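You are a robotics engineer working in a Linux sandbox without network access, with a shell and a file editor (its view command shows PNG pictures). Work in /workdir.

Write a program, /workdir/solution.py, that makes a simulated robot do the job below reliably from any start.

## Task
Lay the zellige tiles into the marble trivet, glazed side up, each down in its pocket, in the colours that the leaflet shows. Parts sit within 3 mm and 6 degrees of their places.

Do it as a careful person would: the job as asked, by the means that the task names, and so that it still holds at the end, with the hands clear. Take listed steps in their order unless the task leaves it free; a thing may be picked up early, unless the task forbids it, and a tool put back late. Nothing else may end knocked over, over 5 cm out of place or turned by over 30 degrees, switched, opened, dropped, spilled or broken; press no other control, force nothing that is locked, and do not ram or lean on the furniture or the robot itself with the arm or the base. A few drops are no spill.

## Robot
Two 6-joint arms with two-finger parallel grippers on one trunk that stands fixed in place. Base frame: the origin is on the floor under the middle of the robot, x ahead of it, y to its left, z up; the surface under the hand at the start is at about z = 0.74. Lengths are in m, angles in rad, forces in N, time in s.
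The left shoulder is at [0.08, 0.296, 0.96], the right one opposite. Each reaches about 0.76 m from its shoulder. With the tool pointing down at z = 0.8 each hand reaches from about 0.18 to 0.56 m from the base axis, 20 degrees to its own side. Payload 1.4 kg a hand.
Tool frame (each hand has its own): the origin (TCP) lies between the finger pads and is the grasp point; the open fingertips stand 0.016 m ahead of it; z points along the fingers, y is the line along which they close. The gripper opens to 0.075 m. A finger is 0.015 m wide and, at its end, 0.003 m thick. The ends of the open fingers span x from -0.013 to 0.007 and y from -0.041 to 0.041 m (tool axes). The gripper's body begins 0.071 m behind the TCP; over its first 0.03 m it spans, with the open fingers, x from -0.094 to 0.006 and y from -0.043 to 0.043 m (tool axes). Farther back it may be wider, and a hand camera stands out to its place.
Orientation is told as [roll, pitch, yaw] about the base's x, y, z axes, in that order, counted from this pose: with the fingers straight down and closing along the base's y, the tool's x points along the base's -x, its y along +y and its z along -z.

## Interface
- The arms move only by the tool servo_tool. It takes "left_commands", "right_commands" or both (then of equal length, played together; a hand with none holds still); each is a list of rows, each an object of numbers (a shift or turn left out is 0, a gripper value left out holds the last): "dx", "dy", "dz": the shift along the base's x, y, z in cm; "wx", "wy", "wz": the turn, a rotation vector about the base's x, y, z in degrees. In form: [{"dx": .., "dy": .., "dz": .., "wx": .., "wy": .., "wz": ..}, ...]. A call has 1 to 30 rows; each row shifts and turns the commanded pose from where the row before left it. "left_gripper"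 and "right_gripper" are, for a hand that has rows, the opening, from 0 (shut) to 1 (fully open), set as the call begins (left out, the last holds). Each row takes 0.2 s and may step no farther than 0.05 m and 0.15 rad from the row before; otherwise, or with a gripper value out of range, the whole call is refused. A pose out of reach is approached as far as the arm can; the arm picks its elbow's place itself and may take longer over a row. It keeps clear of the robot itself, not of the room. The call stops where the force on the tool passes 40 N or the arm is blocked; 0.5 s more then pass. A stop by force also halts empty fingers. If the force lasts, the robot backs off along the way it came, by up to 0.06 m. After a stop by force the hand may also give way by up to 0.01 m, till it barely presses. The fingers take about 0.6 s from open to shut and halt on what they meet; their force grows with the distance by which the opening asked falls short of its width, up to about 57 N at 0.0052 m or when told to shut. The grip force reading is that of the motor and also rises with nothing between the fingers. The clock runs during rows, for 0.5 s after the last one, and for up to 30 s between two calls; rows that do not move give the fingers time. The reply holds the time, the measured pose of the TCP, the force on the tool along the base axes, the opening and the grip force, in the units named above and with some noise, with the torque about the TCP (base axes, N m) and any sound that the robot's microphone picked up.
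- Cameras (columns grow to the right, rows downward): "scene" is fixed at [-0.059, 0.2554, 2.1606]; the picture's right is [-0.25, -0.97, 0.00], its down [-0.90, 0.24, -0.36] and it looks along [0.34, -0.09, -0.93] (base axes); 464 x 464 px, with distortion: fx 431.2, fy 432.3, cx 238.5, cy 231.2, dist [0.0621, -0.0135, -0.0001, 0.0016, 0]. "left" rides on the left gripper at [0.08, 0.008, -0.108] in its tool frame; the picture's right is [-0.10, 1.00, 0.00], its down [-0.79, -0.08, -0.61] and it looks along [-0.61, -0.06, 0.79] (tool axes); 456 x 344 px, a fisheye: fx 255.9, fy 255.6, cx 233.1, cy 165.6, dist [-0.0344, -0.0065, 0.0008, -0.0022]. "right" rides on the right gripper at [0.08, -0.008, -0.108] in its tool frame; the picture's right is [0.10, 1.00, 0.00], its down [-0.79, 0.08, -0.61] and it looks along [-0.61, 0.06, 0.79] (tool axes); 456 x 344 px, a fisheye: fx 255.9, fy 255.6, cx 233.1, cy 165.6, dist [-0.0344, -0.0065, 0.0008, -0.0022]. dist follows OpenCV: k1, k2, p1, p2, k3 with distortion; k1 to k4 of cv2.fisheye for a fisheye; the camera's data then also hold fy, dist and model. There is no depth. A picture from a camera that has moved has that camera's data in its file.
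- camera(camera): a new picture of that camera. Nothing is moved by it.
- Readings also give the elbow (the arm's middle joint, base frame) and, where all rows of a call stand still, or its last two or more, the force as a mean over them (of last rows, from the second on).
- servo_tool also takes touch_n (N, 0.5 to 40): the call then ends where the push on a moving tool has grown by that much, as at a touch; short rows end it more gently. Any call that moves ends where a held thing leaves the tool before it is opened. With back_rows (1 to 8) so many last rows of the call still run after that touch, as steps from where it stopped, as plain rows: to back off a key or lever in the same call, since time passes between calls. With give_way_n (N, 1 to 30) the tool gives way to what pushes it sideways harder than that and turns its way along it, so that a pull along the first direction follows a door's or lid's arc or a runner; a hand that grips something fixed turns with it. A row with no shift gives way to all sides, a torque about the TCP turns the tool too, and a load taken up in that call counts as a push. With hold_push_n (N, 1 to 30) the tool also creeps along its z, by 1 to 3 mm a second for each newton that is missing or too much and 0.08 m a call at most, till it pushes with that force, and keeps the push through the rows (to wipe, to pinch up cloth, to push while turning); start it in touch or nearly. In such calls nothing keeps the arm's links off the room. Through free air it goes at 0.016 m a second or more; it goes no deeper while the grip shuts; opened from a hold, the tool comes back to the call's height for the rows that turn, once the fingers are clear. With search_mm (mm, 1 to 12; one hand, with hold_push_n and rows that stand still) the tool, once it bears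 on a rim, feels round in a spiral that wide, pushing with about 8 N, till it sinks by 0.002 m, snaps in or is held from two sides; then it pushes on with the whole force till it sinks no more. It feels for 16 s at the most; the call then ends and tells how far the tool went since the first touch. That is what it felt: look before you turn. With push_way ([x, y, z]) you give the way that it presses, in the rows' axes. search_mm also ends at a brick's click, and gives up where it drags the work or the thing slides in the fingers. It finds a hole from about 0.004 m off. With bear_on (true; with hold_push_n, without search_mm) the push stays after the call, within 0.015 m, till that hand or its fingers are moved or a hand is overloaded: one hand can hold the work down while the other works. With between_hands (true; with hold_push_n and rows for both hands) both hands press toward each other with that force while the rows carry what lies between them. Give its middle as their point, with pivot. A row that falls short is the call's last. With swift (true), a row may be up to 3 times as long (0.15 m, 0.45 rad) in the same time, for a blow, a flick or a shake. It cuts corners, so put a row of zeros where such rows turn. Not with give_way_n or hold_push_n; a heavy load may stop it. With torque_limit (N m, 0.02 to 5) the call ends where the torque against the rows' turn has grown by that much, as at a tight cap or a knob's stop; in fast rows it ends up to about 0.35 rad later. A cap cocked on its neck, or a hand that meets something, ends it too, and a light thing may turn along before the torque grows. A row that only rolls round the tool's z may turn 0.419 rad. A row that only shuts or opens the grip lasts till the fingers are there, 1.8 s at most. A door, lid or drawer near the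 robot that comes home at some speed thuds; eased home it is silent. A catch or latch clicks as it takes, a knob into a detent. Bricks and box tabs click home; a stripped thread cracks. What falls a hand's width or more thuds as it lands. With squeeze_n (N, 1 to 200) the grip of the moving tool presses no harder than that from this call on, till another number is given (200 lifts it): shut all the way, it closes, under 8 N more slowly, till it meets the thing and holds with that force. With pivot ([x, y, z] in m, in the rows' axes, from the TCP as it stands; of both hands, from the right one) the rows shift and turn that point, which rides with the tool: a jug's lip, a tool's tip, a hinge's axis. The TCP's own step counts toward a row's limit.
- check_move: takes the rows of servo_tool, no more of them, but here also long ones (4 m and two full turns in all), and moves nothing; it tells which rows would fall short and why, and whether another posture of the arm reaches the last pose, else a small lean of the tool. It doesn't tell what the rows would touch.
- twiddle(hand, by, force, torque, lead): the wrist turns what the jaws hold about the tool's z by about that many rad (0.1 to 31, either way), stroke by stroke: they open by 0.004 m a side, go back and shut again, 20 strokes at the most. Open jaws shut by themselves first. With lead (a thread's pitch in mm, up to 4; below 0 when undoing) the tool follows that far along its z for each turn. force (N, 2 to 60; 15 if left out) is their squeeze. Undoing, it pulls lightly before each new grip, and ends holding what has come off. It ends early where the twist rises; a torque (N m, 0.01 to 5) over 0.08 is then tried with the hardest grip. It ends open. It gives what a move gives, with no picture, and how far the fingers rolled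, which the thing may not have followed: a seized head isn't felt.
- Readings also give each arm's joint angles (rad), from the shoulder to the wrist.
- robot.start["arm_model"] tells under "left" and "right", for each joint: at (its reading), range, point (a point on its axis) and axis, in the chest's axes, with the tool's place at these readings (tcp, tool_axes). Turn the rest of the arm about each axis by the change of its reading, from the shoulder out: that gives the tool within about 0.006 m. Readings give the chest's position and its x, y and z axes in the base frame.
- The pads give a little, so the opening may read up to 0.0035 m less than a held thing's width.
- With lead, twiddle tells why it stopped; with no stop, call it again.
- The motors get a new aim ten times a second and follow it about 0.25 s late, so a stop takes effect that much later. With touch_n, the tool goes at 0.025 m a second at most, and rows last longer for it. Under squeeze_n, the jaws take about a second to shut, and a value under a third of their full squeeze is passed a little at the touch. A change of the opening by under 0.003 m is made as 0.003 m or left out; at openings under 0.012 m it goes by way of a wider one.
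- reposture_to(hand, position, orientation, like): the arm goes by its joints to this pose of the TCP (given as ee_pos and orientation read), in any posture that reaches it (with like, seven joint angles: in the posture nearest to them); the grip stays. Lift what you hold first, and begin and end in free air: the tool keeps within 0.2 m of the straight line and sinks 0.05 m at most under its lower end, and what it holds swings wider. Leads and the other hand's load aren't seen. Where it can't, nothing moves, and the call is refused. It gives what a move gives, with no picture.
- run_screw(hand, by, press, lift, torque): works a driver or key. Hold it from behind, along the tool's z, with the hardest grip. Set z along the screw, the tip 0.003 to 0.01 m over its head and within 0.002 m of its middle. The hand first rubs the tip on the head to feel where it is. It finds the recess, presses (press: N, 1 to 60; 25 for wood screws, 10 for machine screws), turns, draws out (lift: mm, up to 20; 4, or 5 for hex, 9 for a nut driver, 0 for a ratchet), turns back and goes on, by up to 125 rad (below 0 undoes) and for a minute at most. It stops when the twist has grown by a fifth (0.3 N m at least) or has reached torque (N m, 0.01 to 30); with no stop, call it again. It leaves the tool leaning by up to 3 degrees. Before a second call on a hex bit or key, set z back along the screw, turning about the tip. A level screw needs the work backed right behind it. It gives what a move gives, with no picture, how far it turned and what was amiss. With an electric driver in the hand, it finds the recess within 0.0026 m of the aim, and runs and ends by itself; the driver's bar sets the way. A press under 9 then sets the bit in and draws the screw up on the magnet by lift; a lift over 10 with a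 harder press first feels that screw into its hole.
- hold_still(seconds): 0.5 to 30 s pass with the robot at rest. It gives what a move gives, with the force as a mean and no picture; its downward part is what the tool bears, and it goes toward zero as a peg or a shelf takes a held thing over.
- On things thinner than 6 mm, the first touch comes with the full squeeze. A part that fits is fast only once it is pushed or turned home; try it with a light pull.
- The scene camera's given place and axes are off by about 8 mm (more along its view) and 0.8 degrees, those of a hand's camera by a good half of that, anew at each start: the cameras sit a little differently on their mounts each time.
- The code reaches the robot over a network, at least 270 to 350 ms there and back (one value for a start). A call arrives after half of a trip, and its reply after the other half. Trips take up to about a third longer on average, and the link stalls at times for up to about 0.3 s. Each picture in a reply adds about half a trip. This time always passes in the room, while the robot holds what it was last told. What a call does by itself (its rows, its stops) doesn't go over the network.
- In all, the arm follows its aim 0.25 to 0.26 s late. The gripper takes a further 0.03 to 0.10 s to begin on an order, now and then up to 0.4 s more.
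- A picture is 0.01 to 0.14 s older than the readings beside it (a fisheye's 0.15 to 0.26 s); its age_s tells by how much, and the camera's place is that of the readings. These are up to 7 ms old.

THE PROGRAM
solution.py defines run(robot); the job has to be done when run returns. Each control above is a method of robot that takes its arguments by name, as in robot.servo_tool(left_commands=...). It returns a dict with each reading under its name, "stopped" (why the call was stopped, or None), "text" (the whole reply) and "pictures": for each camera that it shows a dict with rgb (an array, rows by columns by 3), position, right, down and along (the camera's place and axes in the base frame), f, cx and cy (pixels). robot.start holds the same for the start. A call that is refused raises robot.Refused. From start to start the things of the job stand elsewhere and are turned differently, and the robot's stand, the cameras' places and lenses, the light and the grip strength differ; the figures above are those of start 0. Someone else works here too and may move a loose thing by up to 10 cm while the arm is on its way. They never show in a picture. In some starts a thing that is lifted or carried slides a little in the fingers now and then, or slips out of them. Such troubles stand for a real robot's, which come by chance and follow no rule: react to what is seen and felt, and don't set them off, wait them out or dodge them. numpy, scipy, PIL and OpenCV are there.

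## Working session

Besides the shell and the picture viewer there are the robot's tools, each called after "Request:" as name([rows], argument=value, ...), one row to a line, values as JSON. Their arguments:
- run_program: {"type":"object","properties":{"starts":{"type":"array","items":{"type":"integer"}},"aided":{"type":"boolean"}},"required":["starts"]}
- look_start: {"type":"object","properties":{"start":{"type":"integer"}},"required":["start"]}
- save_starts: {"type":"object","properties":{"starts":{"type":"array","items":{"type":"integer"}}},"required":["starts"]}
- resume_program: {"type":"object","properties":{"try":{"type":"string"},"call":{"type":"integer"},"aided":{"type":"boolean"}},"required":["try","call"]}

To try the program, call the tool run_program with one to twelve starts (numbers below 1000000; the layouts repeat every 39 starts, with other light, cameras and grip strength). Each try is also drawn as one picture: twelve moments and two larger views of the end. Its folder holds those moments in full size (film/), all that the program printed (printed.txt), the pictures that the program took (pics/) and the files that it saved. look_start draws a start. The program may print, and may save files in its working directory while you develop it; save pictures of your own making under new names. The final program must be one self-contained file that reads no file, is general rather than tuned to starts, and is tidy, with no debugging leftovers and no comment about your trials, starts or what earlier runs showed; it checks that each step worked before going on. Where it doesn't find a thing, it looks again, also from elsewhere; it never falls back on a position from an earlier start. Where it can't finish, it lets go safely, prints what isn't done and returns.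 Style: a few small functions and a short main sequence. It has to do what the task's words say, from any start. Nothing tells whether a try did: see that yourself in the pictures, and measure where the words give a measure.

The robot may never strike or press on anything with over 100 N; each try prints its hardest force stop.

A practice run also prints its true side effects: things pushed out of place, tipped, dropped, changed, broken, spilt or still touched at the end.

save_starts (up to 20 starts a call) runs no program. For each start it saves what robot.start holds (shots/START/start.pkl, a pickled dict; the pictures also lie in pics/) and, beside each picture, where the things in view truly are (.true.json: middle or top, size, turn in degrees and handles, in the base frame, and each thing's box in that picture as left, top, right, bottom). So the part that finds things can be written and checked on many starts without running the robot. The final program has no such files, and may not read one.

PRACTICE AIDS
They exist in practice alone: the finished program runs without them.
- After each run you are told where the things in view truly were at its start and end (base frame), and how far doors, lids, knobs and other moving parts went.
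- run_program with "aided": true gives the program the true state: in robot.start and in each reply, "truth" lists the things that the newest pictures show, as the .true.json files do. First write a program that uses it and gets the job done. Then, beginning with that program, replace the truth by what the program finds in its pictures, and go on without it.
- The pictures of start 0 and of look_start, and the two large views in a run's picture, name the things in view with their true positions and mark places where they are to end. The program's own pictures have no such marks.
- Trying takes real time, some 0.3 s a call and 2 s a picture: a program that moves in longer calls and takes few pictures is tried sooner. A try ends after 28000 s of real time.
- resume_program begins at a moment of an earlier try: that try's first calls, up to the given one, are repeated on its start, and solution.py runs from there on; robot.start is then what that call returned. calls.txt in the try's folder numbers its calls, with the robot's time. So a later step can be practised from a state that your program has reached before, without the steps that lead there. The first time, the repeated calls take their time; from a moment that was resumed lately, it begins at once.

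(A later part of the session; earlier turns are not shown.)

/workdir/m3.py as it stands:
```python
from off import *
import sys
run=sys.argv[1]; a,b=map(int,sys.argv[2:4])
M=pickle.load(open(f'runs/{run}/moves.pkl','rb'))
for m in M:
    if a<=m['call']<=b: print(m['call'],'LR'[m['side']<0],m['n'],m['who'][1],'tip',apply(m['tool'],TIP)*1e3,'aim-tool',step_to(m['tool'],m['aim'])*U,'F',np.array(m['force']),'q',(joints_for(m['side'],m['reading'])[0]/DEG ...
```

```bash
cd /workdir && head -1 runs/033_start41/trace.txt | cut -c1-400; python3 m3.py 033_start41 870 882 | cut -c1-220; sed -n 872,884p runs/033_start41/calls.txt; for s in 40 43 44 47 51 52 57; do grep bearings runs/033_start$s/trace.txt | cut -c1-300; done
```

```text
bearings [509.6  37.1 760. ] y103 t0 [array([ 0.9,  0.9, -0.1,  1.7, -0.7,  2.2,  1.7,  1.4, -1. ,  0.2, -0.9]), array([ 1.3,  0.5,  0.2, -1.6, -1. ,  2.6, -1.7, -1.4, -1.9, -0.3, -0.9])]
871 L 22 travel tip [282.4 377.5 924.3] aim-tool [-2.5  2.3 -0.3  0.7 -0.3 -0.5] F [2.8 0.7 0.8] q [ 15.5   2.  111.7  65.3   0.3  13.8] dq [ 0.2 -0.8  0.8 -0.5  0.6  0.7] low 1040
872 R 13 travel tip [ 278.4 -505.8  924.8] aim-tool [-11.   10.8  -0.6   0.2   0.6   0.4] F [-1.3  1.4 -0.6] q [-36.   22.   89.5  78.   -4.7 -36.5] dq [ 0.6 -2.8  4.2 -0.8 -0.2  0.2] low 1049
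874 R 12 travel tip [ 428.5 -509.6  887. ] aim-tool [-8.5 14.4 -3.   0.5  0.1 -0.5] F [-5.5  2.3 -0.5] q [-27.7  46.3  57.4  77.8   0.4 -29.5] dq [ 1.  -3.6  7.  -3.   0.4  1.5] low 1003
876 R 11 travel tip [ 561.7 -510.8  879.3] aim-tool [0. 0. 0. 0. 0. 0.] F [-1.3  0.6  0. ] q [-24.1  70.2  13.8  79.9   6.9 -25. ] dq [0. 0. 0. 0. 0. 0.] low 956
877 L 1 rise tip [282.2 377.6 924.2] aim-tool [-2.3  2.2 -0.2  0.6 -0.3 -0.4] F [ 1.3  0.4 -0.4] q [ 15.5   2.  111.8  65.2   0.3  13.8] dq [ 0.2 -0.8  0.8 -0.4  0.5  0.6] low 1040
879 R 1 rise tip [ 561.7 -510.8  879.3] aim-tool [0. 0. 0. 0. 0. 0.] F [-1.3  0.6  0. ] q [-24.1  70.2  13.8  79.9   6.9 -25. ] dq [0. 0. 0. 0. 0. 0.] low 956
880 L 1 rise tip [282.1 377.2 924.1] aim-tool [ 0.1  0.4  0.1  0.1  0.  -0.1] F [ 0.2 -0.6  0.3] q [ 15.5   1.9 111.8  65.2   0.2  13.8] dq [-0.   0.  -0.  -0.   0.1  0.1] low 1040
882 R 1 rise tip [ 561.7 -510.8  879.3] aim-tool [0. 0. 0. 0. 0. 0.] F [-1.3  0.6  0. ] q [-24.1  70.2  13.8  79.9   6.9 -25. ] dq [0. 0. 0. 0. 0. 0.] low 956
872 1949.8 s servo_tool
873 1950.2 s camera
874 1954.6 s servo_tool
875 1955.0 s camera
876 1957.9 s servo_tool
877 1959.4 s servo_tool
878 1960.4 s reposture_to
879 1962.2 s servo_tool
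880 1963.2 s reposture_to
881 1965.0 s servo_tool
882 1966.1 s reposture_to
883 1967.9 s servo_tool
884 1968.9 s reposture_to
bearings [566.   79.9 760. ] y102 t0 [array([-0.5,  0.7, -0.1, -1.8,  0.7, -2.7, -1.2,  3.3,  0.7,  0. , -0.9]), array([-0.6,  0.7, -0. , -0.6,  1.6,  0.6,  1.2, -3.3,  2.9, -0.4, -0.7])]
bearings [557.8   4.6 760. ] y99 t0 [array([-2.2,  0.8, -1. , -2.3, -2.5,  1.7, -3.6,  3.9, -0.9, -0.1, -0.6]), array([-2.2,  1.6, -0.5,  5.4, -0.9, -1.7,  3.6, -3.9, -1.8, -0.3, -0.8])]
bearings [514.   31.7 760. ] y102 t0 [array([-0.2,  0.4,  0.3, -1.2,  0.1, -1.1,  0. ,  2.2, -0.1,  0.2, -0.8]), array([ 0.2,  0.5, -0.1, -1.2,  0.8, -0.6, -0. , -2.2,  1.3, -0.3, -0.7])]
bearings [509.  -28.1 760. ] y101 t0 [array([-1.5,  0.5,  0.2, -1.8,  0.9, -5.1, -1.8,  4.9,  1. ,  0.1, -0.8]), array([-0.7,  1.2,  0.9,  0.6,  0.2,  1.6,  1.8, -4.9,  3.4, -0.3, -1. ])]
bearings [550.1 132.7 760. ] y103 t0 [array([ 0.6,  1.7, -1.3,  5.1,  0.6, -3.3,  1. ,  1.5, -0.9, -0.4, -0.5]), array([ 1.1,  0.5,  0.7,  0. , -0.9, -2.3, -1. , -1.5,  0.4, -0.4, -1.1])]
bearings [509.2  27.6 760. ] y101 t0 [array([-1. ,  0.7,  0.3, -1.1,  0.5,  0.5, -1.1,  3.5,  0.3,  0.1, -0.8]), array([-0.1,  1.6, -1.5,  2.7, -0.9,  1.2,  1.1, -3.5,  3.2, -0.4, -0.7])]
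bearings [559.9 -25.6 760. ] y101 t0 [array([-0.5,  0.2,  0.6, -1.6, -0.8, -0.6, -1.1,  1.5, -1.1,  0.1, -0.9]), array([-0.7,  1. , -0. ,  1. ,  0.2,  2.3,  1.1, -1.5, -0.5, -0.3, -0.9])]
```

```bash
cd /workdir && python3 m3.py 033_start43 359 378 | cut -c1-220; echo; python3 m3.py 033_start47 499 503 | cut -c1-220; echo;  python3 m3.py 033_start52 383 392 | cut -c1-220;  python3 m3.py 033_start52 495 505 | cut -c1-220
```

```text
360 R 24 travel tip [ 512.9 -352.3  802.9] aim-tool [-0.9 -1.4  2.  -0.4  0.5 -1.2] F [-5.3  0.   0. ] q [ -2.8  47.1  73.   48.7 -11.5  47.6] dq [-0.1  0.2 -0.9  1.4 -0.5  1.2] low 891
361 R 10 travel tip [ 557.8 -468.4  783.6] aim-tool [ 2.8 -2.6  4.1 -0.9 -0.7 -0.3] F [ 7.1 -0.9 -0.7] q [-14.1  66.6  40.6  64.  -18.   79.6] dq [ 0.  -0.3 -0.3 -0.2 -0.6  0.4] low 860
362 R 2 steer tip [ 562.3 -471.5  778.6] aim-tool [ 1.4 -2.4 -0.7 -0.5 -0.4 -0.4] F [-6.9  2.2  0.1] q [-14.   66.4  42.2  61.3 -18.9  79.9] dq [-0.1  0.9  2.4 -3.7 -0.4  0.3] low 852
363 R 0 push_down tip [ 562.6 -472.2  764.2] aim-tool [ 1.1 -1.7 13.7 -0.4 -0.3 -0.4] F [-1.1  1.8  8.8] q [-14.1  67.1  44.1  58.6 -19.   80. ] dq [-0.   0.2  0.5 -1.  -0.3  0.3] low 838
364 R 2 rise tip [ 566.2 -473.6  779.5] aim-tool [-2.4 -0.3  2.3 -0.2  0.4 -0.3] F [-1.1  0.6  0.6] q [-14.1  66.6  41.7  60.7 -18.9  79.9] dq [ 0.  -0.3  0.1  0.7 -0.4  0.3] low 852
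365 R 0 pick tip [ 560.4 -471.8  776.9] aim-tool [ 3.1 -2.1  4.8 -0.5 -0.7 -0.3] F [ 2.2 -0.2 -1.5] q [-14.1  66.3  42.9  61.  -19.   80. ] dq [-0.   0.  -1.1  0.4 -0.3  0.3] low 851
366 R 7 approach tip [ 563.8 -472.   776.9] aim-tool [ 0.3 -1.4 -1.8 -0.  -0.1 -0.3] F [-1.2  0.4  1.9] q [-14.   66.7  42.1  60.9 -18.9  80.1] dq [-0.1  0.3 -0.2 -0.1  0.   0.2] low 850
368 R 7 approach tip [ 564.1 -476.1  766.5] aim-tool [ 2.1  0.4  2.   0.  -0.6 -0.3] F [ 5.2 -1.3  1.4] q [-14.5  70.7  36.5  63.8 -18.8  80.1] dq [ 0.  -0.2  0.  -0.2  0.2  0.4] low 841
370 R 7 approach tip [ 564.1 -476.1  766.5] aim-tool [ 2.1  0.4  2.   0.  -0.6 -0.3] F [ 5.2 -1.3  1.4] q [-14.5  70.7  36.5  63.8 -18.8  80.1] dq [ 0.  -0.2  0.  -0.2  0.2  0.4] low 841
371 R 1 let_go tip [ 565.6 -476.2  768.5] aim-tool [ 0.7  0.5  2.9 -0.  -0.2 -0.3] F [-3.1  1.4 -1.7] q [-14.5  70.6  36.3  63.8 -18.7  80.1] dq [ 0.1 -0.2 -0.3  0.4 -0.   0.4] low 843
372 R 3 rise tip [ 565.1 -475.7  790.6] aim-tool [0. 0. 0. 0. 0. 0.] F [ 5.6 -1.6 -0.1] q [-14.5  71.4  29.5  70.1 -18.7  80.1] dq [0. 0. 0. 0. 0. 0.] low 865
373 L 1 rise tip [281.1 379.5 920.2] aim-tool [-1.1  0.4  3.8  0.3  0.1 -0.3] F [0.2 0.6 0.9] q [ 18.    2.2 113.   67.9   2.4  13.9] dq [-0.1 -0.3 -0.5  0.9  0.3  0.2] low 1036
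375 R 4 rise tip [ 565.1 -475.7  790.6] aim-tool [0. 0. 0. 0. 0. 0.] F [ 5.6 -1.6 -0.1] q [-14.5  71.4  29.5  70.1 -18.7  80.1] dq [0. 0. 0. 0. 0. 0.] low 865
376 L 1 rise tip [281.1 379.5 920.2] aim-tool [-0. -0.  0. -0.  0. -0.] F [ 0.9  0.2 -0.9] q [ 18.    2.2 113.   67.9   2.4  13.9] dq [-0. -0. -0.  0. -0. -0.] low 1036
378 R 4 rise tip [ 565.1 -475.7  790.6] aim-tool [0. 0. 0. 0. 0. 0.] F [ 5.6 -1.6 -0.1] q [-14.5  71.4  29.5  70.1 -18.7  80.1] dq [0. 0. 0. 0. 0. 0.] low 865

499 L 4 travel tip [252.2 244.4 805.6] aim-tool [ 1.7  0.6  0.5  0.4 -0.4  0.5] F [ 2.2 -0.2  0.7] q [-12.2  -2.4 145.2  36.1   7.7 -65.4] dq [-0.1 -0.1 -0.1 -0.   0.5 -0.6] low 904
501 L 15 travel tip [228.9 280.8 804.5] aim-tool [0. 0. 0. 0. 0. 0.] F [-2.4 -0.1  0.6] q [ -5.9   0.4 144.   36.8   1.1  -6.5] dq [0. 0. 0. 0. 0. 0.] low 917
502 L 4 rise tip [229.  280.8 804.5] aim-tool [0. 0. 0. 0. 0. 0.] F [-2.3 -0.7  0.6] q [ -5.8   0.4 144.   36.7   1.   -6.2] dq [0. 0. 0. 0. 0. 0.] low 917
503 L 4 rise tip [229.  280.8 804.5] aim-tool [0. 0. 0. 0. 0. 0.] F [-2.3 -0.8  0.2] q [ -5.8   0.4 144.   36.7   1.   -6.2] dq [0. 0. 0. 0. 0. 0.] low 917

383 L 24 travel tip [383.9 310.8 906.9] aim-tool [-0.9  0.1  3.9 -0.4  0.  -0.9] F [ 4.8 -0.1  0.4] q [  4.9  21.7  91.8  67.5   0.3 -23.6] dq [ 0.1 -0.2 -0.5  0.8 -0.4  1. ] low 1022
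384 L 14 travel tip [278.2 379.9 920.9] aim-tool [ 1.6  0.2  3.1 -0.3 -0.4 -0.4] F [2.7 1.1 0.2] q [ 16.9   1.9 112.6  66.8   0.1  15. ] dq [ 0.1 -0.1 -0.7  0.4 -0.4  0.5] low 1037
385 R 24 travel tip [ 448.9 -448.5  853.2] aim-tool [ 1.5  0.3 -1.4  0.5 -0.1  1.2] F [-4.1  1.9  0.2] q [-17.5  36.9  81.2  61.7   8.2 -85.2] dq [-0.1  0.3 -0.3  0.1  0.5 -1.3] low 955
386 R 9 travel tip [ 545.1 -454.9  795.4] aim-tool [-2.7  1.8 -4.5  0.3  0.5  0.5] F [-4.   1.   1.8] q [ -15.9   61.8   49.3   68.7   10.7 -104.1] dq [ 0.  -0.1  1.3 -0.5  0.2 -0.5] low 893
387 R 4 steer tip [ 556.  -454.5  783.9] aim-tool [-15.6   3.  -11.4   1.4   3.7   0.3] F [-1.4  1.9  4.7] q [ -15.5   61.4   52.7   62.8   10.7 -104.5] dq [-0.3  0.7  0.1  3.2  0.3 -0.6] low 881
388 R 0 push_down tip [ 558.4 -453.5  780.1] aim-tool [-18.    2.   -7.6   1.4   4.1  -0. ] F [-1.4  1.7  6.1] q [ -15.4   61.7   53.1   61.7   10.8 -104.6] dq [-0.4  0.4 -0.3  4.3  0.2 -0.4] low 877
389 R 1 let_go tip [ 558.1 -452.1  779.1] aim-tool [-17.7   0.6   1.    1.3   3.7  -0.1] F [-4.7  3.5  3.4] q [ -15.3   62.1   52.4   62.4   10.8 -104.6] dq [-0.6 -0.2  0.   4.2  0.2 -0.5] low 876
390 R 2 rise tip [ 544.4 -452.1  793. ] aim-tool [-4.8  0.8 12.   0.5  0.9  0.2] F [ 6.3 -0.9  0.8] q [ -15.7   61.4   50.6   67.9   10.8 -104.7] dq [-0.1 -0.7 -1.4  3.2  0.2 -0.3] low 890
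391 L 1 rise tip [278.1 379.7 920.7] aim-tool [ 1.8  0.3  3.3 -0.1 -0.3 -0.1] F [ 0.9 -0.3 -0.3] q [ 16.9   1.8 112.8  66.7  -0.1  15.2] dq [ 0.1  0.  -0.8  0.6 -0.2  0.2] low 1037
495 L 24 travel tip [394.1 343.6 908.4] aim-tool [-3.1 -0.7  1.7 -0.5  0.4 -0.4] F [ 3.3 -0.6  0.5] q [ 5.2 17.  97.1 58.8  2.6  6.9] dq [ 0.1 -0.4  0.1  0.7 -0.5  0.5] low 1008
496 L 10 travel tip [280.5 380.9 923.1] aim-tool [-0.5 -0.8  0.9 -0.4  0.1 -0.5] F [2.3 0.8 0.8] q [ 17.    1.9 112.1  66.9   0.1  14.9] dq [ 0.  -0.  -0.2  0.4 -0.4  0.6] low 1039
497 R 24 travel tip [ 451.1 -448.3  853.5] aim-tool [ 0.4  1.2 -1.6  0.7 -0.2  1. ] F [-4.1  2.  -0.1] q [-17.3  37.3  80.5  62.1   7.9 -85.5] dq [-0.1  0.   0.3 -0.2  0.7 -1.2] low 956
498 R 9 travel tip [ 547.1 -453.9  795. ] aim-tool [-3.4  2.5 -4.4  0.4  0.5  0.5] F [ 3.7 -1.9  2.4] q [ -15.7   62.3   48.4   69.    10.6 -104.2] dq [ 0.1 -0.3  1.6 -0.6  0.3 -0.5] low 892
499 R 4 steer tip [ 554.4 -451.1  782.7] aim-tool [-13.5   2.3 -10.4   1.    3.2   0.2] F [0.4 1.5 3.8] q [ -15.3   61.6   52.6   63.4   11.  -104.7] dq [-0.2  2.4  2.  -1.   0.1 -0.5] low 879
500 R 0 push_down tip [ 555.  -447.8  774.3] aim-tool [-14.2  -1.   -2.    0.8   3.   -0.1] F [-1.6  2.5  3.8] q [ -15.    62.4   52.9   62.5   11.1 -104.7] dq [-0.5  1.6  1.7 -0.2  0.  -0.4] low 871
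501 R 0 push_down tip [ 547.9 -445.3  758.3] aim-tool [-7.5 -3.4 13.   0.4  1.2 -0.3] F [0.7 1.7 2. ] q [ -14.9   63.8   53.9   62.    11.1 -104.9] dq [-0.6  0.2  0.7  0.4  0.1 -0.3] low 855
502 R 1 let_go tip [ 546.7 -444.9  759.2] aim-tool [-6.4 -3.8 -3.2  0.3  0.9 -0.3] F [-5.3  4.6  1.9] q [ -14.9   63.8   53.6   62.6   11.1 -104.8] dq [-0.6 -0.   0.8  0.2  0.1 -0.4] low 856
503 R 4 rise tip [ 539.1 -443.2  779. ] aim-tool [0. 0. 0. 0. 0. 0.] F [ 3.9 -0.4 -1. ] q [ -14.8   62.7   51.3   67.9   10.8 -104.8] dq [0. 0. 0. 0. 0. 0.] low 875
504 R 1 let_go tip [ 541.3 -443.4  782.4] aim-tool [-2.2  0.1 -0.3  0.1  0.3 -0.1] F [-4.   0.9 -0.3] q [ -14.8   62.7   50.5   68.3   10.8 -104.8] dq [-0.1 -0.2  0.5  0.1  0.  -0. ] low 878
505 R 2 rise tip [ 541.  -443.4  802.2] aim-tool [-1.9  0.2  2.8  0.   0.1  0. ] F [-1.7  0.8 -1.2] q [ -14.8   62.1   47.1   72.5   10.8 -104.8] dq [-0.  -0.7  0.6  0.1 -0.  -0.1] low 898
```

```bash
cd /workdir && ls && wc -l src/*.py && cat src/a_geometry.py
```

```text
base.py
cal.pkl
cal.py
cal2.py
cal3.py
cal4.py
cal5.pkl
cal5.py
cal6.py
cal7.py
cal8.pkl
cal8.py
cal9.py
cam.py
cem.py
cl1.py
cl2.py
cl3.py
cl4.py
cl5.py
cl6.py
close.pkl
collect.py
collect2.py
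dev.py
e.py
e10.py
e11.py
e12.py
e13.py
e14.py
e15.py
e2.py
e3.py
e4.py
e5.py
e6.py
e7.py
e8.py
e9.py
ed.py
exp1.py
exp2.py
exp3.py
fitfing.py
fitgeo.py
i1.py
i2.py
i3.py
i4.py
i5.py
i6.py
kin.py
laid.pkl
lens.py
lf.py
lib.py
m1.py
m2.py
m3.py
mk.sh
mos.py
mv1.py
mv2.py
o1.py
o2.py
off.py
old
pics
plan1.py
plan2.py
plan3.py
plan4.py
plan5.py
plan6.py
plan7.py
plan8.py
pr1.py
pr2.py
reach2.py
runs
s1.py
s2.py
s3.py
s4.py
s5.py
seated.pkl
see.pkl
shots
sl1.py
solution.py
src
st0.py
st1.py
st2.py
st3.py
st4.py
st5.py
st6.py
stF.pkl
start0
stat.py
study.pkl
surv.pkl
sv1.py
sv2.py
sv3.py
sv4.py
t1.py
t2.py
t3.py
t4.py
tr.sh
tt.py
v
  185 src/a_geometry.py
  178 src/b_vision.py
  248 src/c_find.py
  245 src/d_arm.py
   87 src/e_plan.py
  534 src/f_job.py
 1477 total
"""Lays the zellige tiles into the marble trivet, step by step as the leaflet shows."""
import collections
import contextlib
import functools
import itertools

import cv2
import numpy as np
from scipy.optimize import least_squares, linear_sum_assignment
from scipy.spatial.transform import Rotation

MM = 1e-3
DEG = np.pi / 180


# ---------------------------------------------------------------- poses (4 x 4 matrices)

def pose(position=(0, 0, 0), turn=(0, 0, 0)):
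    """A pose from a position and a rotation vector or matrix."""
    T = np.eye(4)
    T[:3, :3] = turn if np.shape(turn) == (3, 3) else cv2.Rodrigues(np.array(turn, float))[0]
    T[:3, 3] = position
    return T


def level(position, yaw):
    return pose(position, (0, 0, yaw))


def inv(T):
    return pose(-T[:3, :3].T @ T[:3, 3], T[:3, :3].T)


def apply(T, points):
    return np.asarray(points) @ T[:3, :3].T + T[:3, 3]


def shifted(T, x=0.0, y=0.0, z=0.0):
    return pose((x, y, z)) @ T


def stepped(T, step):
    """T shifted by step[:3] and turned about its origin by step[3:], both in the outer axes."""
    return pose(T[:3, 3] + step[:3], pose(turn=step[3:])[:3, :3] @ T[:3, :3])


def step_to(A, B):
    return np.r_[B[:3, 3] - A[:3, 3], Rotation.from_matrix(B[:3, :3] @ A[:3, :3].T).as_rotvec()]


def yaw_of(T):
    return np.arctan2(T[1, 0], T[0, 0])


def tilt_of(T):
    return np.arccos(np.clip(T[2, 2], -1, 1))


def apart(A, B):
    return np.hypot(*(A[:2, 3] - B[:2, 3]))


def wrap(angle, period=2 * np.pi):
    return (angle + period / 2) % period - period / 2


DOWN = pose(turn=np.diag([-1.0, 1.0, -1.0]))


def tool_pose(position, yaw=0.0, lean=0.0, side=0.0):
    """Fingers down; they lean forward about the closing line and sideways across it."""
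    return level(position, yaw) @ pose(turn=(0, -lean, 0)) @ pose(turn=(side, 0, 0)) @ DOWN


# ---------------------------------------------------------------- the arm's links

UPPER_ARM, FOREARM, FOREARM_BEND = 0.264, np.hypot(0.245, 0.06), np.arctan2(0.06, 0.245)
WRIST, TCP_AHEAD, TCP_ASIDE = 0.074, 0.1663, 0.044


def joints_for(side, T):
    """Joint angles (in one sense for both arms) for a tool pose, and the reach left over in m."""
    centre = T[:3, 3] - TCP_AHEAD * T[:3, 2] - TCP_ASIDE * T[:3, 0] - (0.06, 0.3 * side, 0.96)
    swing = np.arctan2(centre[1], centre[0])
    c, s = np.cos(swing), np.sin(swing)
    x, _, z = (np.array([[c, s, 0], [-s, c, 0], [0, 0, 1]]) @ T[:3, :3]).T
    pitch = np.arctan2(z[0], z[2]) % (2 * np.pi)
    out = np.hypot(centre[0], centre[1]) - 0.02 - WRIST * np.sin(pitch)
    up = centre[2] - WRIST * np.cos(pitch)
    span = np.hypot(out, up)
    elbow = np.arccos(np.clip((span**2 - UPPER_ARM**2 - FOREARM**2) / (2 * UPPER_ARM * FOREARM), -1, 1))
    shoulder = np.arctan2(out, up) - np.arctan2(FOREARM * np.sin(elbow), UPPER_ARM + FOREARM * np.cos(elbow))
    elbow += FOREARM_BEND
    c, s = np.cos(pitch), np.sin(pitch)
    roll = np.arctan2(x[1] * (s * z[0] + c * z[2]) - z[1] * (s * x[0] + c * x[2]), c * x[0] - s * x[2])
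    angles = np.array([swing, shoulder, elbow, pitch - shoulder - elbow, np.arcsin(np.clip(z[1], -1, 1)), roll])
    return angles, UPPER_ARM + FOREARM - span


def tool_for(side, q):
    T = level((0.06, 0.3 * side, 0.96), q[0]) @ pose((0.02, 0, 0), (0, q[1], 0))
    T = T @ pose((0, 0, UPPER_ARM), (0, q[2], 0)) @ pose((-0.06, 0, 0.245), (0, q[3], 0))
    return T @ pose((0, 0, WRIST), (-q[4], 0, 0)) @ pose(turn=(0, 0, q[5])) @ pose((TCP_ASIDE, 0, TCP_AHEAD))


# ---------------------------------------------------------------- the trivet and its tiles

TABLE_Z, TRIVET_Z = 0.74, 0.76
THICK, PROUD = 17 * MM, 9.5 * MM  # a tile's height, and how far it stands out when it is laid
# The lines round a tile, as inset and depth: its top, the end of the glaze, where the foot draws in, its bottom.
PROFILE = np.array([(0.45, 0), (0, 9.4), (0, 12.5), (3.1, 17)]) * MM


def star(tip):
    angles = np.arange(16) * np.pi / 8
    return np.c_[np.cos(angles), np.sin(angles)] * np.tile([tip, 0.7654 * tip], 8)[:, None]


def grown(polygon, by):
    """An anticlockwise polygon with each side moved outward."""
    along = np.roll(polygon, -1, 0) - polygon
    out = along[:, ::-1] * (1, -1) / np.linalg.norm(along, axis=1)[:, None]
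    before = np.roll(out, 1, 0)
    return polygon + by * (out + before) / (1 + (out * before).sum(1))[:, None]


def lifted(polygon, z=0.0):
    return np.c_[polygon, np.full(len(polygon), z)]


OUTLINE = {"large star": star(27 * MM), "small star": star(20 * MM),
           "petal": np.array([(34, 0), (16, 15), (-16, 15), (-34, 0), (-16, -15), (16, -15)]) * MM,
           "diamond": np.array([(27, 0), (0, 17), (-27, 0), (0, -17)]) * MM}
SYMMETRY = {"large star": np.pi / 4, "small star": np.pi / 4, "petal": np.pi, "diamond": np.pi}
# A tile that lies upside down counts as a shape of its own, whose face is the bare foot.
SHAPES, OVER = list(OUTLINE), pose((0, 0, -THICK), (np.pi, 0, 0))
for table in OUTLINE, SYMMETRY:
    table.update({"overturned " + shape: table[shape] for shape in SHAPES})
RIM = np.array([(185, 50), (97, 138), (-97, 138), (-185, 50), (-185, -50), (-97, -138), (97, -138), (185, -50)]) * MM

# The leaflet's steps: shape, colour, and the pockets' distance from the middle and angles from the long axis.
LEAFLET = [("large star", "red", 0.0, [0]),
           ("petal", "blue", 64 * MM, [22.5, 112.5, 202.5, 292.5]),
           ("petal", "green", 64 * MM, [67.5, 157.5, 247.5, 337.5]),
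           ("diamond", "yellow", 99 * MM, [0, 90, 180, 270]),
           ("diamond", "black", 99 * MM, [45, 135, 225, 315]),
           ("small star", "red", 154 * MM, [0, 180])]


class Tile:
    """Its pose is that of the middle of its face, with x along its length."""

    def __init__(self, shape, colour, T):
        self.shape, self.colour, self.pose = shape, colour, T
        self.kind, self.name, self.studied = (shape, colour), f"{colour} {shape}", False


class Pocket:
    """Its seat is the pose of its tile in the frame of the trivet's top."""

    def __init__(self, shape, colour, radius, angle):
        self.shape, self.colour, self.kind, self.filled = shape, colour, (shape, colour), False
        self.name = f"{colour} {shape} at {angle} degrees"
        self.seat = level((0, 0, PROUD), angle * DEG) @ pose((radius, 0, 0))
        self.outline = apply(self.seat, lifted(grown(OUTLINE[shape], 0.42 * MM), -PROUD))


def alike(shape, T):
    """All poses in which a tile looks as it does at T."""
    return [T @ level((0, 0, 0), yaw) for yaw in np.arange(0, 6.2, SYMMETRY[shape])]


def facing_as(trivet, other):
    """Of the two poses in which the trivet looks the same, the one that is turned more like the other."""
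    return trivet @ level((0, 0, 0), np.pi * round((yaw_of(other) - yaw_of(trivet)) / np.pi))


def outside(trivet, points):
    """How far points lie outside the rim of the trivet."""
    outward = (np.roll(RIM, -1, 0) - RIM)[:, ::-1] * (1, -1)
    return ((apply(inv(trivet), points)[..., :2] @ outward.T - (RIM * outward).sum(1)) / np.hypot(*outward.T)).max(-1)


def all_pockets():
    return [Pocket(shape, colour, radius, a) for shape, colour, radius, angles in LEAFLET for a in angles]
```

```bash
cd /workdir && cat src/d_arm.py
```

```text
# ---------------------------------------------------------------- moving the arms

FULL_OPENING = 75 * MM
LOWEST = np.array([-2.0, -1.5, 0.55, -1.4, -1.47, -1.9])
HIGHEST = np.array([2.0, 2.0, 2.95, 1.4, 1.47, 1.9])
OVERRUN = np.array([0.04, 0.04, 0.15, 0.11, 0.04, 0.12])  # how far a correction may take the joints beyond these
TIP = np.array([0, 0, 16 * MM])
TRAVEL_Z = 0.805  # of the fingertips
CAMERA_BOX = np.array(list(itertools.product((0.06, 0.1), (-0.03, 0.03), (-0.125, -0.1))))
BODY_BOX = np.array(list(itertools.product((-0.094, 0.006), (-0.055, 0.055), (-0.15, -0.071))))
KNUCKLES = np.array(list(itertools.product([0.007], (-0.05, 0.05), (-0.09, -0.045))))


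class Trouble(Exception):
    """A step did not go as it should."""


def as_row(step):
    return dict(zip(("dx", "dy", "dz", "wx", "wy", "wz"), np.r_[step[:3] * 100, step[3:] / DEG].tolist()))


def lowest(tool):
    """The height of the lowest point of the hand, or of a tile in it."""
    return apply(tool, np.r_[CAMERA_BOX, BODY_BOX, TIP + lifted(OUTLINE["petal"], 8 * MM)])[:, 2].min()


def footing(side, errors):
    """The shift and tilt of an arm's foot."""
    foot = np.array([0.06, 0.3 * side, 0.96])
    return pose(foot + errors[6:9], (*errors[9:11], 0)) @ pose(-foot)


def true_tool(side, reading, errors):
    """The tool's true pose, given the offsets of the six joints and of the arm's foot."""
    return footing(side, errors) @ tool_for(side, joints_for(side, reading)[0] + errors[:6])


class Arm:
    """One arm. Its poses are true ones; only what is read from and told to the robot is in the motors' terms."""

    def __init__(self, robot, name):
        self.robot, self.name, self.side = robot, name, 1 if name == "left" else -1
        self.errors = np.r_[np.zeros(9), 0.2 * DEG * self.side, -0.85 * DEG]
        self.mount, self.white = nominal_mount(self.side), np.full(3, 255.0)
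        self.give = 0.7 * MM  # how much higher than read the fingers are when they bear on something
        self.parked = tool_pose((0.28, 0.38 * self.side, 0.94))
        self.read(robot.start)
        self.told, self.mishaps = self.reading.copy(), []

    def call(self, control, **arguments):
        try:
            return getattr(self.robot, control)(**arguments)
        except self.robot.Refused as refusal:
            raise Trouble(f"{control} was refused: {refusal}") from refusal

    def read(self, reply):
        turn = Rotation.from_euler("xyz", reply[self.name + "_orientation"]).as_matrix()
        self.reading = pose(reply[self.name + "_ee_pos"], turn) @ DOWN
        self.opening = reply[self.name + "_width"]
        self.reply = reply

    @property
    def tool(self):
        return true_tool(self.side, self.reading, self.errors)

    @property
    def aim(self):
        return true_tool(self.side, self.told, self.errors)

    def joints(self, T):
        angles, spare = joints_for(self.side, inv(footing(self.side, self.errors)) @ T)
        return angles - self.errors[:6], spare

    def reaches(self, T):
        """Whether the joints allow a pose, with the hand clear of the robot's own body."""
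        angles, spare = self.joints(T)
        if spare <= 0 or (angles < LOWEST).any() or (angles > HIGHEST).any():
            return False
        told = tool_for(self.side, angles)
        camera = apply(told, CAMERA_BOX)
        clears_foot = np.hypot(*(camera.mean(0)[:2] - (0.06, 0.3 * self.side))) > 0.085
        clears_shelf = (camera[:, 0].min() > 0.177 or camera[:, 2].min() > 0.86) and apply(told, KNUCKLES)[:, 0].min() > 0.168
        return clears_foot and clears_shelf

    def heading_to(self, point):
        return np.arctan2(point[1] - 0.3 * self.side, point[0] - 0.06)

    def shyness(self, T):
        """About how often something has gone wrong in a pose like this."""
        return sum(np.exp(-np.sum((step_to(P, T) / np.repeat([0.05, 0.4], 3)) ** 2)) for P in self.mishaps)

    def in_motor_terms(self, T):
        return tool_for(self.side, np.clip(self.joints(T)[0], LOWEST - OVERRUN, HIGHEST + OVERRUN))

    def reset(self, T):
        """Goes to a pose whatever the arm was told before."""
        self.told = self.in_motor_terms(T)
        angles = Rotation.from_matrix((self.told @ DOWN)[:3, :3]).as_euler("xyz")
        self.read(self.call("reposture_to", hand=self.name, position=self.told[:3, 3].tolist(), orientation=angles.tolist()))

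    def line(self, T, pace=30 * MM):
        aim = self.aim
        step = step_to(aim, T)
        count = int(max(np.linalg.norm(step[:3]) / pace, np.linalg.norm(step[3:]) / 0.12)) + 1
        return [stepped(aim, step * (k + 1) / count) for k in range(count)]

    def arc(self, T):
        """A way on which the joints turn evenly, but which neither sags nor swings out to the back."""
        aim = self.aim
        start, end = joints_for(self.side, aim)[0], joints_for(self.side, T)[0]
        count = int(max(abs(end - start).sum() / 0.13, 1.3 * len(self.line(T))))
        path = []
        for s in np.arange(1, count + 1) / count:
            P = tool_for(self.side, (1 - s) * start + s * end)
            back = (1 - s) * aim[0, 3] + s * T[0, 3] - min(0.05, apart(aim, T) / 4) * np.sin(np.pi * s)
            low = (1 - s) * lowest(aim) + s * lowest(T)
            path.append(shifted(P, x=min(0, max(back, 0.42) - P[0, 3]), z=max(0, low - lowest(P))))
        return path

    def follow(self, path, rest=0, **options):
        for k in range(0, max(len(path), 1), 24):
            play({self: path[k:k + 24]}, rest * (k + 24 >= len(path)), **options)

    def aim_for(self, T):
        """The aim that makes up for how far the tool stands off its present one."""
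        return stepped(self.aim, step_to(self.tool, T))

    def steer(self, T, rest=1, **options):
        self.follow(self.line(self.aim_for(T), 6 * MM), rest, **options)

    def approach(self, T):
        """Bobs up and comes down to a pose: on a like way the joints' friction acts alike."""
        aim = self.aim_for(T)
        self.follow(self.line(shifted(aim, z=10 * MM)) + [shifted(aim, z=z * MM) for z in (16, 16, 12, 8, 4, 0)], rest=1)

    def push_down(self, rows=10, force=6):
        """Sinks till the tool bears on something."""
        self.follow([], rest=rows, hold_push_n=force, push_way=[0, 0, -1])
        self.told[2, 3] = self.reading[2, 3] - force * 0.6 * MM

    def rise(self, height=TRAVEL_Z, **options):
        """Goes straight up till the fingertips are at that height."""
        aim = self.aim
        self.follow(self.line(shifted(aim, z=max(0, height - apply(aim, TIP)[2])), 15 * MM), **options)

    def travel(self, T, rest=4, **options):
        """Goes to a pose over the top of whatever lies on the table."""
        if apply(self.tool, TIP)[2] < TRAVEL_Z - 8 * MM:
            self.rise()
        above = shifted(T, z=max(0, TRAVEL_Z - apply(T, TIP)[2]))
        self.follow(self.arc(above) + [shifted(T, z=(above - T)[2, 3] * s) for s in (0.5, 0)], rest, **options)
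        if np.linalg.norm(step_to(self.tool, T)[:3]) > 20 * MM:
            raise Trouble(f"the {self.name} hand did not get where it was sent")

    def park(self):
        if apart(self.aim, self.parked) > 0.02:
            self.travel(self.parked, rest=0)

    def look(self):
        view = View(self.call("camera", camera=self.name)["pictures"][self.name], self.white)
        view.camera, view.reading, view.opening = self.tool @ self.mount, self.reading, self.opening
        hide_hand(view, self.tool, self.opening)
        return view


def play(paths, rest=0, opening=None, **options):
    """Runs paths of equal length, one for each arm, and lets the arms settle for some rows."""
    ways = {arm: [arm.told] + [arm.in_motor_terms(T) for T in path] for arm, path in paths.items()}
    for arm, way in ways.items():
        options[arm.name + "_commands"] = [as_row(step_to(a, b)) for a, b in zip(way, way[1:])] + [{"dx": 0.0}] * rest
        if opening is not None:
            options[arm.name + "_gripper"] = float(np.clip(opening / FULL_OPENING, 0, 1))
    reply = arm.call("servo_tool", **options)
    stopped = reply["stopped"] or next((line for line in reply["text"].splitlines() if "out of reach" in line), None)
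    for arm, way in ways.items():
        arm.read(reply)
        arm.told = arm.reading.copy() if stopped else way[-1]
    if stopped:
        raise Trouble(stopped)


# ---------------------------------------------------------------- calibrating on the trivet

def viewpoints(arm, spot, count):
    """Reachable poses, as unlike each other as can be, from which the camera sees a spot."""
    ahead = arm.heading_to(spot)
    poses = [level((*spot[:2], z), ahead + turn * DEG) @ pose((-back, 0, 0)) @ tool_pose((0, 0, 0), aside * DEG, lean * DEG)
             for z in (0.85, 0.9) for back in (0.03, 0.08, 0.14, 0.2) for turn in (0, -35, 35, -70, 70)
             for aside in (0, -25, 25) for lean in (0, 15, 30)]
    seen = [apply(inv(T @ arm.mount), spot) for T in poses]
    poses = [T for T, (x, y, z) in zip(poses, seen) if -0.5 < y / z < 0 and abs(x / z) < 0.45
             and arm.reaches(T) and abs(arm.joints(T)[0][5]) < 1.7 and arm.shyness(T) < 0.5]
    if len(poses) < count:
        raise Trouble(f"the {arm.name} hand cannot get a view of the trivet")
    angles, chosen = np.array([arm.joints(T)[0] for T in poses]), [0]
    while len(chosen) < count:
        chosen.append(np.linalg.norm(angles[:, None] - angles[chosen], axis=2).min(1).argmax())
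    return [poses[k] for k in sorted(chosen, key=lambda k: angles[k, 5])]


def calibrate(sightings, trivet):
    """Sets the arms' errors so that all sightings (reading, trivet's pose from the tool) agree; returns its pose."""
    usual = np.array([np.r_[arm.errors, 0, 0] for arm in sightings])
    spread = np.array([2 * DEG] * 6 + [6 * MM, 6 * MM, 3 * MM] + [0.3 * DEG] * 2 + [0.4 * DEG] * 2)

    def unpack(p):
        return level((*p[:2], TRIVET_Z), p[2]), zip(sightings, usual + p[3:].reshape(usual.shape) * spread)

    def misses(p):
        T, arms = unpack(p)
        found = [step_to(T, true_tool(arm.side, reading, e) @ pose(turn=(*e[11:], 0)) @ seen)
                 for arm, e in arms for reading, seen in sightings[arm]]
        return np.r_[np.ravel(np.divide(found, [MM] * 3 + [0.15 * DEG] * 3)), p[3:]]

    fit = least_squares(misses, np.r_[trivet[:2, 3], yaw_of(trivet), np.zeros(usual.size)], loss="soft_l1", f_scale=2)
    if np.percentile(abs(fit.fun), 95) > 4:
        raise Trouble("the views of the trivet do not agree")
    trivet, arms = unpack(fit.x)
    for arm, e in arms:
        arm.errors, arm.mount = e[:11], pose(turn=(*e[11:], 0)) @ arm.mount
    return trivet


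def study_trivet(arm, trivet):
    """Looks at the trivet from several sides: finds the camera's mount and white, and returns the sightings."""
    views = []
    for T in viewpoints(arm, trivet[:3, 3], 6):
        arm.travel(T, rest=5, opening=45 * MM)
        views.append(arm.look())
    mounts = sorted((find_mount(view, arm.side, view.opening) for view in views), key=lambda fit: -fit[1])[:3]
    arm.mount = stepped(arm.mount, np.median([step_to(arm.mount, mount) for mount, _ in mounts], 0))
    sightings, whites = [], []
    for view in views:
        T, share = find_trivet(view, all_pockets())
        T = facing_as(T, trivet)
        if share > 0.65 and abs(wrap(yaw_of(trivet) - yaw_of(T))) < 15 * DEG:
            sightings.append((view.reading, arm.mount @ inv(view.camera) @ T))
            uv = view.pixels(apply(T, RIM_EDGES[:, 0] * 0.93))
            whites += list(sample(view.rgb, uv)[view.shows(uv)])
    if len(sightings) < 3:
        raise Trouble(f"the {arm.name} hand does not see the trivet well")
    arm.white = arm.white * np.median(whites, 0)
    return sightings
```

```bash
cd /workdir && cat src/e_plan.py
```

```text
# ---------------------------------------------------------------- choosing grips

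# The ways to hold each shape: the hand's heading on the tile, the width between the fingers, and whether that is firm.
HOLDS = {"petal": [(0, 30 * MM, True), (50.2 * DEG, 43.5 * MM, False), (-50.2 * DEG, 43.5 * MM, False)],
         "diamond": [(32.2 * DEG, 28.8 * MM, True), (-32.2 * DEG, 28.8 * MM, True)],
         "large star": [(22.5 * DEG, 49.5 * MM, True)], "small star": [(22.5 * DEG, 37 * MM, True)]}
LEANS = np.array([0, 10, 20, 27, 31, 34, 38, 42, 46, -10, -20]) * DEG


def tips_at(position, yaw, lean):
    """The tool pose that brings the lowest corners of the fingers down to a point."""
    return level(position, yaw) @ tool_pose(7 * MM * np.sin([lean, 0, abs(lean)]), 0, lean) @ pose(-TIP)


def can_work(arm, tool, floor=TRIVET_Z + PROUD):
    """Whether the arm reaches a pose and the space above it, with its hand clear of whatever is as high as the floor."""
    return (tool[1, 3] * arm.side > -0.16 and apply(tool, np.r_[CAMERA_BOX, BODY_BOX])[:, 2].min() > floor + 4.5 * MM
            and arm.reaches(tool) and arm.reaches(shifted(tool, z=0.05)))


def clears_leaflet(tool):
    """The leaflet stands right behind the rearmost tiles and leans back."""
    x, _, z = apply(tool, BODY_BOX).T
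    return tool[0, 3] < 0.46 or (x - tool[0, 3] < 0.75 * (z - TABLE_Z) + 10 * MM).all()


def top_points(shape, T):
    rim = TILE_LINES[shape][0][:, 0]
    return apply(T, np.r_[rim, 0.6 * rim[::2]])


class Grip:
    """One way for one arm to hold a tile."""

    def __init__(self, arm, shape, heading, width, firm, lean):
        self.arm, self.width, self.firm, self.lean = arm, width, firm, lean
        self.bite = (8 if shape in SHAPES else 13) * MM  # how far the fingers reach down the tile's sides
        self.hold = tips_at((0, 0, -self.bite), heading, lean)  # the tool in the tile's frame
        self.cost = 8 * (not firm) + (abs(lean - 8 * DEG) / (20 * DEG)) ** 3

    def room(self, T, obstacles):
        """The least gap between any of these points and the backs of the fingers, shut on a tile at T."""
        x, y, z = apply(inv(T @ self.hold), obstacles).T
        up = TIP[2] - z
        beside = (up > -2 * MM) & (x < 10 * MM) & (x > -9 * MM - 0.8 * up)
        return np.min(abs(y[beside]) - self.width / 2 - 2.6 * MM - 0.14 * up[beside], initial=1)

    def works(self, T, obstacles):
        tool = T @ self.hold
        under_camera = np.hypot(*(obstacles - apply(tool, CAMERA_BOX.mean(0)))[:, :2].T) < 75 * MM
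        floor = obstacles[under_camera, 2].max(initial=T[2, 3] - MM)
        return can_work(self.arm, tool, floor) and clears_leaflet(tool) and self.room(T, obstacles) > 3 * MM

    def strain(self, T):
        """How near the arm comes to the ends of its reach and of its wrist's turns, and to its mishaps."""
        *_, elbow, _, bend, roll = self.arm.joints(T @ self.hold)[0]
        return 4 * max(0, 0.9 - elbow) + 0.3 * bend**2 + 0.1 * roll**2 + 2 * self.arm.shyness(T @ self.hold)


def options(grips, shape, T, obstacles):
    """For each grip that works on a tile at T: its strain there, and the tile's pose that goes with it."""
    found = {grip: [(grip.strain(P), P) for P in alike(shape, T) if grip.works(P, obstacles)] for grip in grips}
    return {grip: min(rows, key=first) for grip, rows in found.items() if rows}


def cheapest(takes, puts):
    """Of the grips that work at both ends of a move, the best: cost, grip, and the tile's poses before and after."""
    moves = [(grip.cost + takes[grip][0] + puts[grip][0], grip, takes[grip][1], puts[grip][1]) for grip in takes if grip in puts]
    return min(moves, key=first, default=(99, None, None, None))


def slanting_view(arms, point):
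    """An arm, and a pose from which its camera sees a point from close by at a slant."""
    views, slants = [], ((38, 55), (25, 55), (10, 40), (-5, 25), (42, 68))
    for arm, turn, aside, (lean, slant) in itertools.product(arms, np.arange(-90, 91, 30), (0, -0.05, 0.05), slants):
        tool = tips_at((0, aside, TRAVEL_Z), 0, lean * DEG)
        x, _, z = (tool @ arm.mount)[:3, 3]
        tool = shifted(tool, x=-x - (z - point[2]) * np.tan(slant * DEG))
        tool = level((*point[:2], 0), arm.heading_to(point) + turn * DEG) @ tool
        if can_work(arm, tool) and can_work(arm, shifted(tool, x=-14 * MM)):
            cost = abs(turn) / 30 + 40 * abs(aside) - lean / 30 + abs(slant - 54) / 6 + 4 * (slant > 60) - arm.side * point[1]
            views.append((cost + 5 * arm.shyness(tool), arm, tool))
    if not views:
        raise Trouble("a tile lies out of reach")
    return min(views, key=first)[1:]
```

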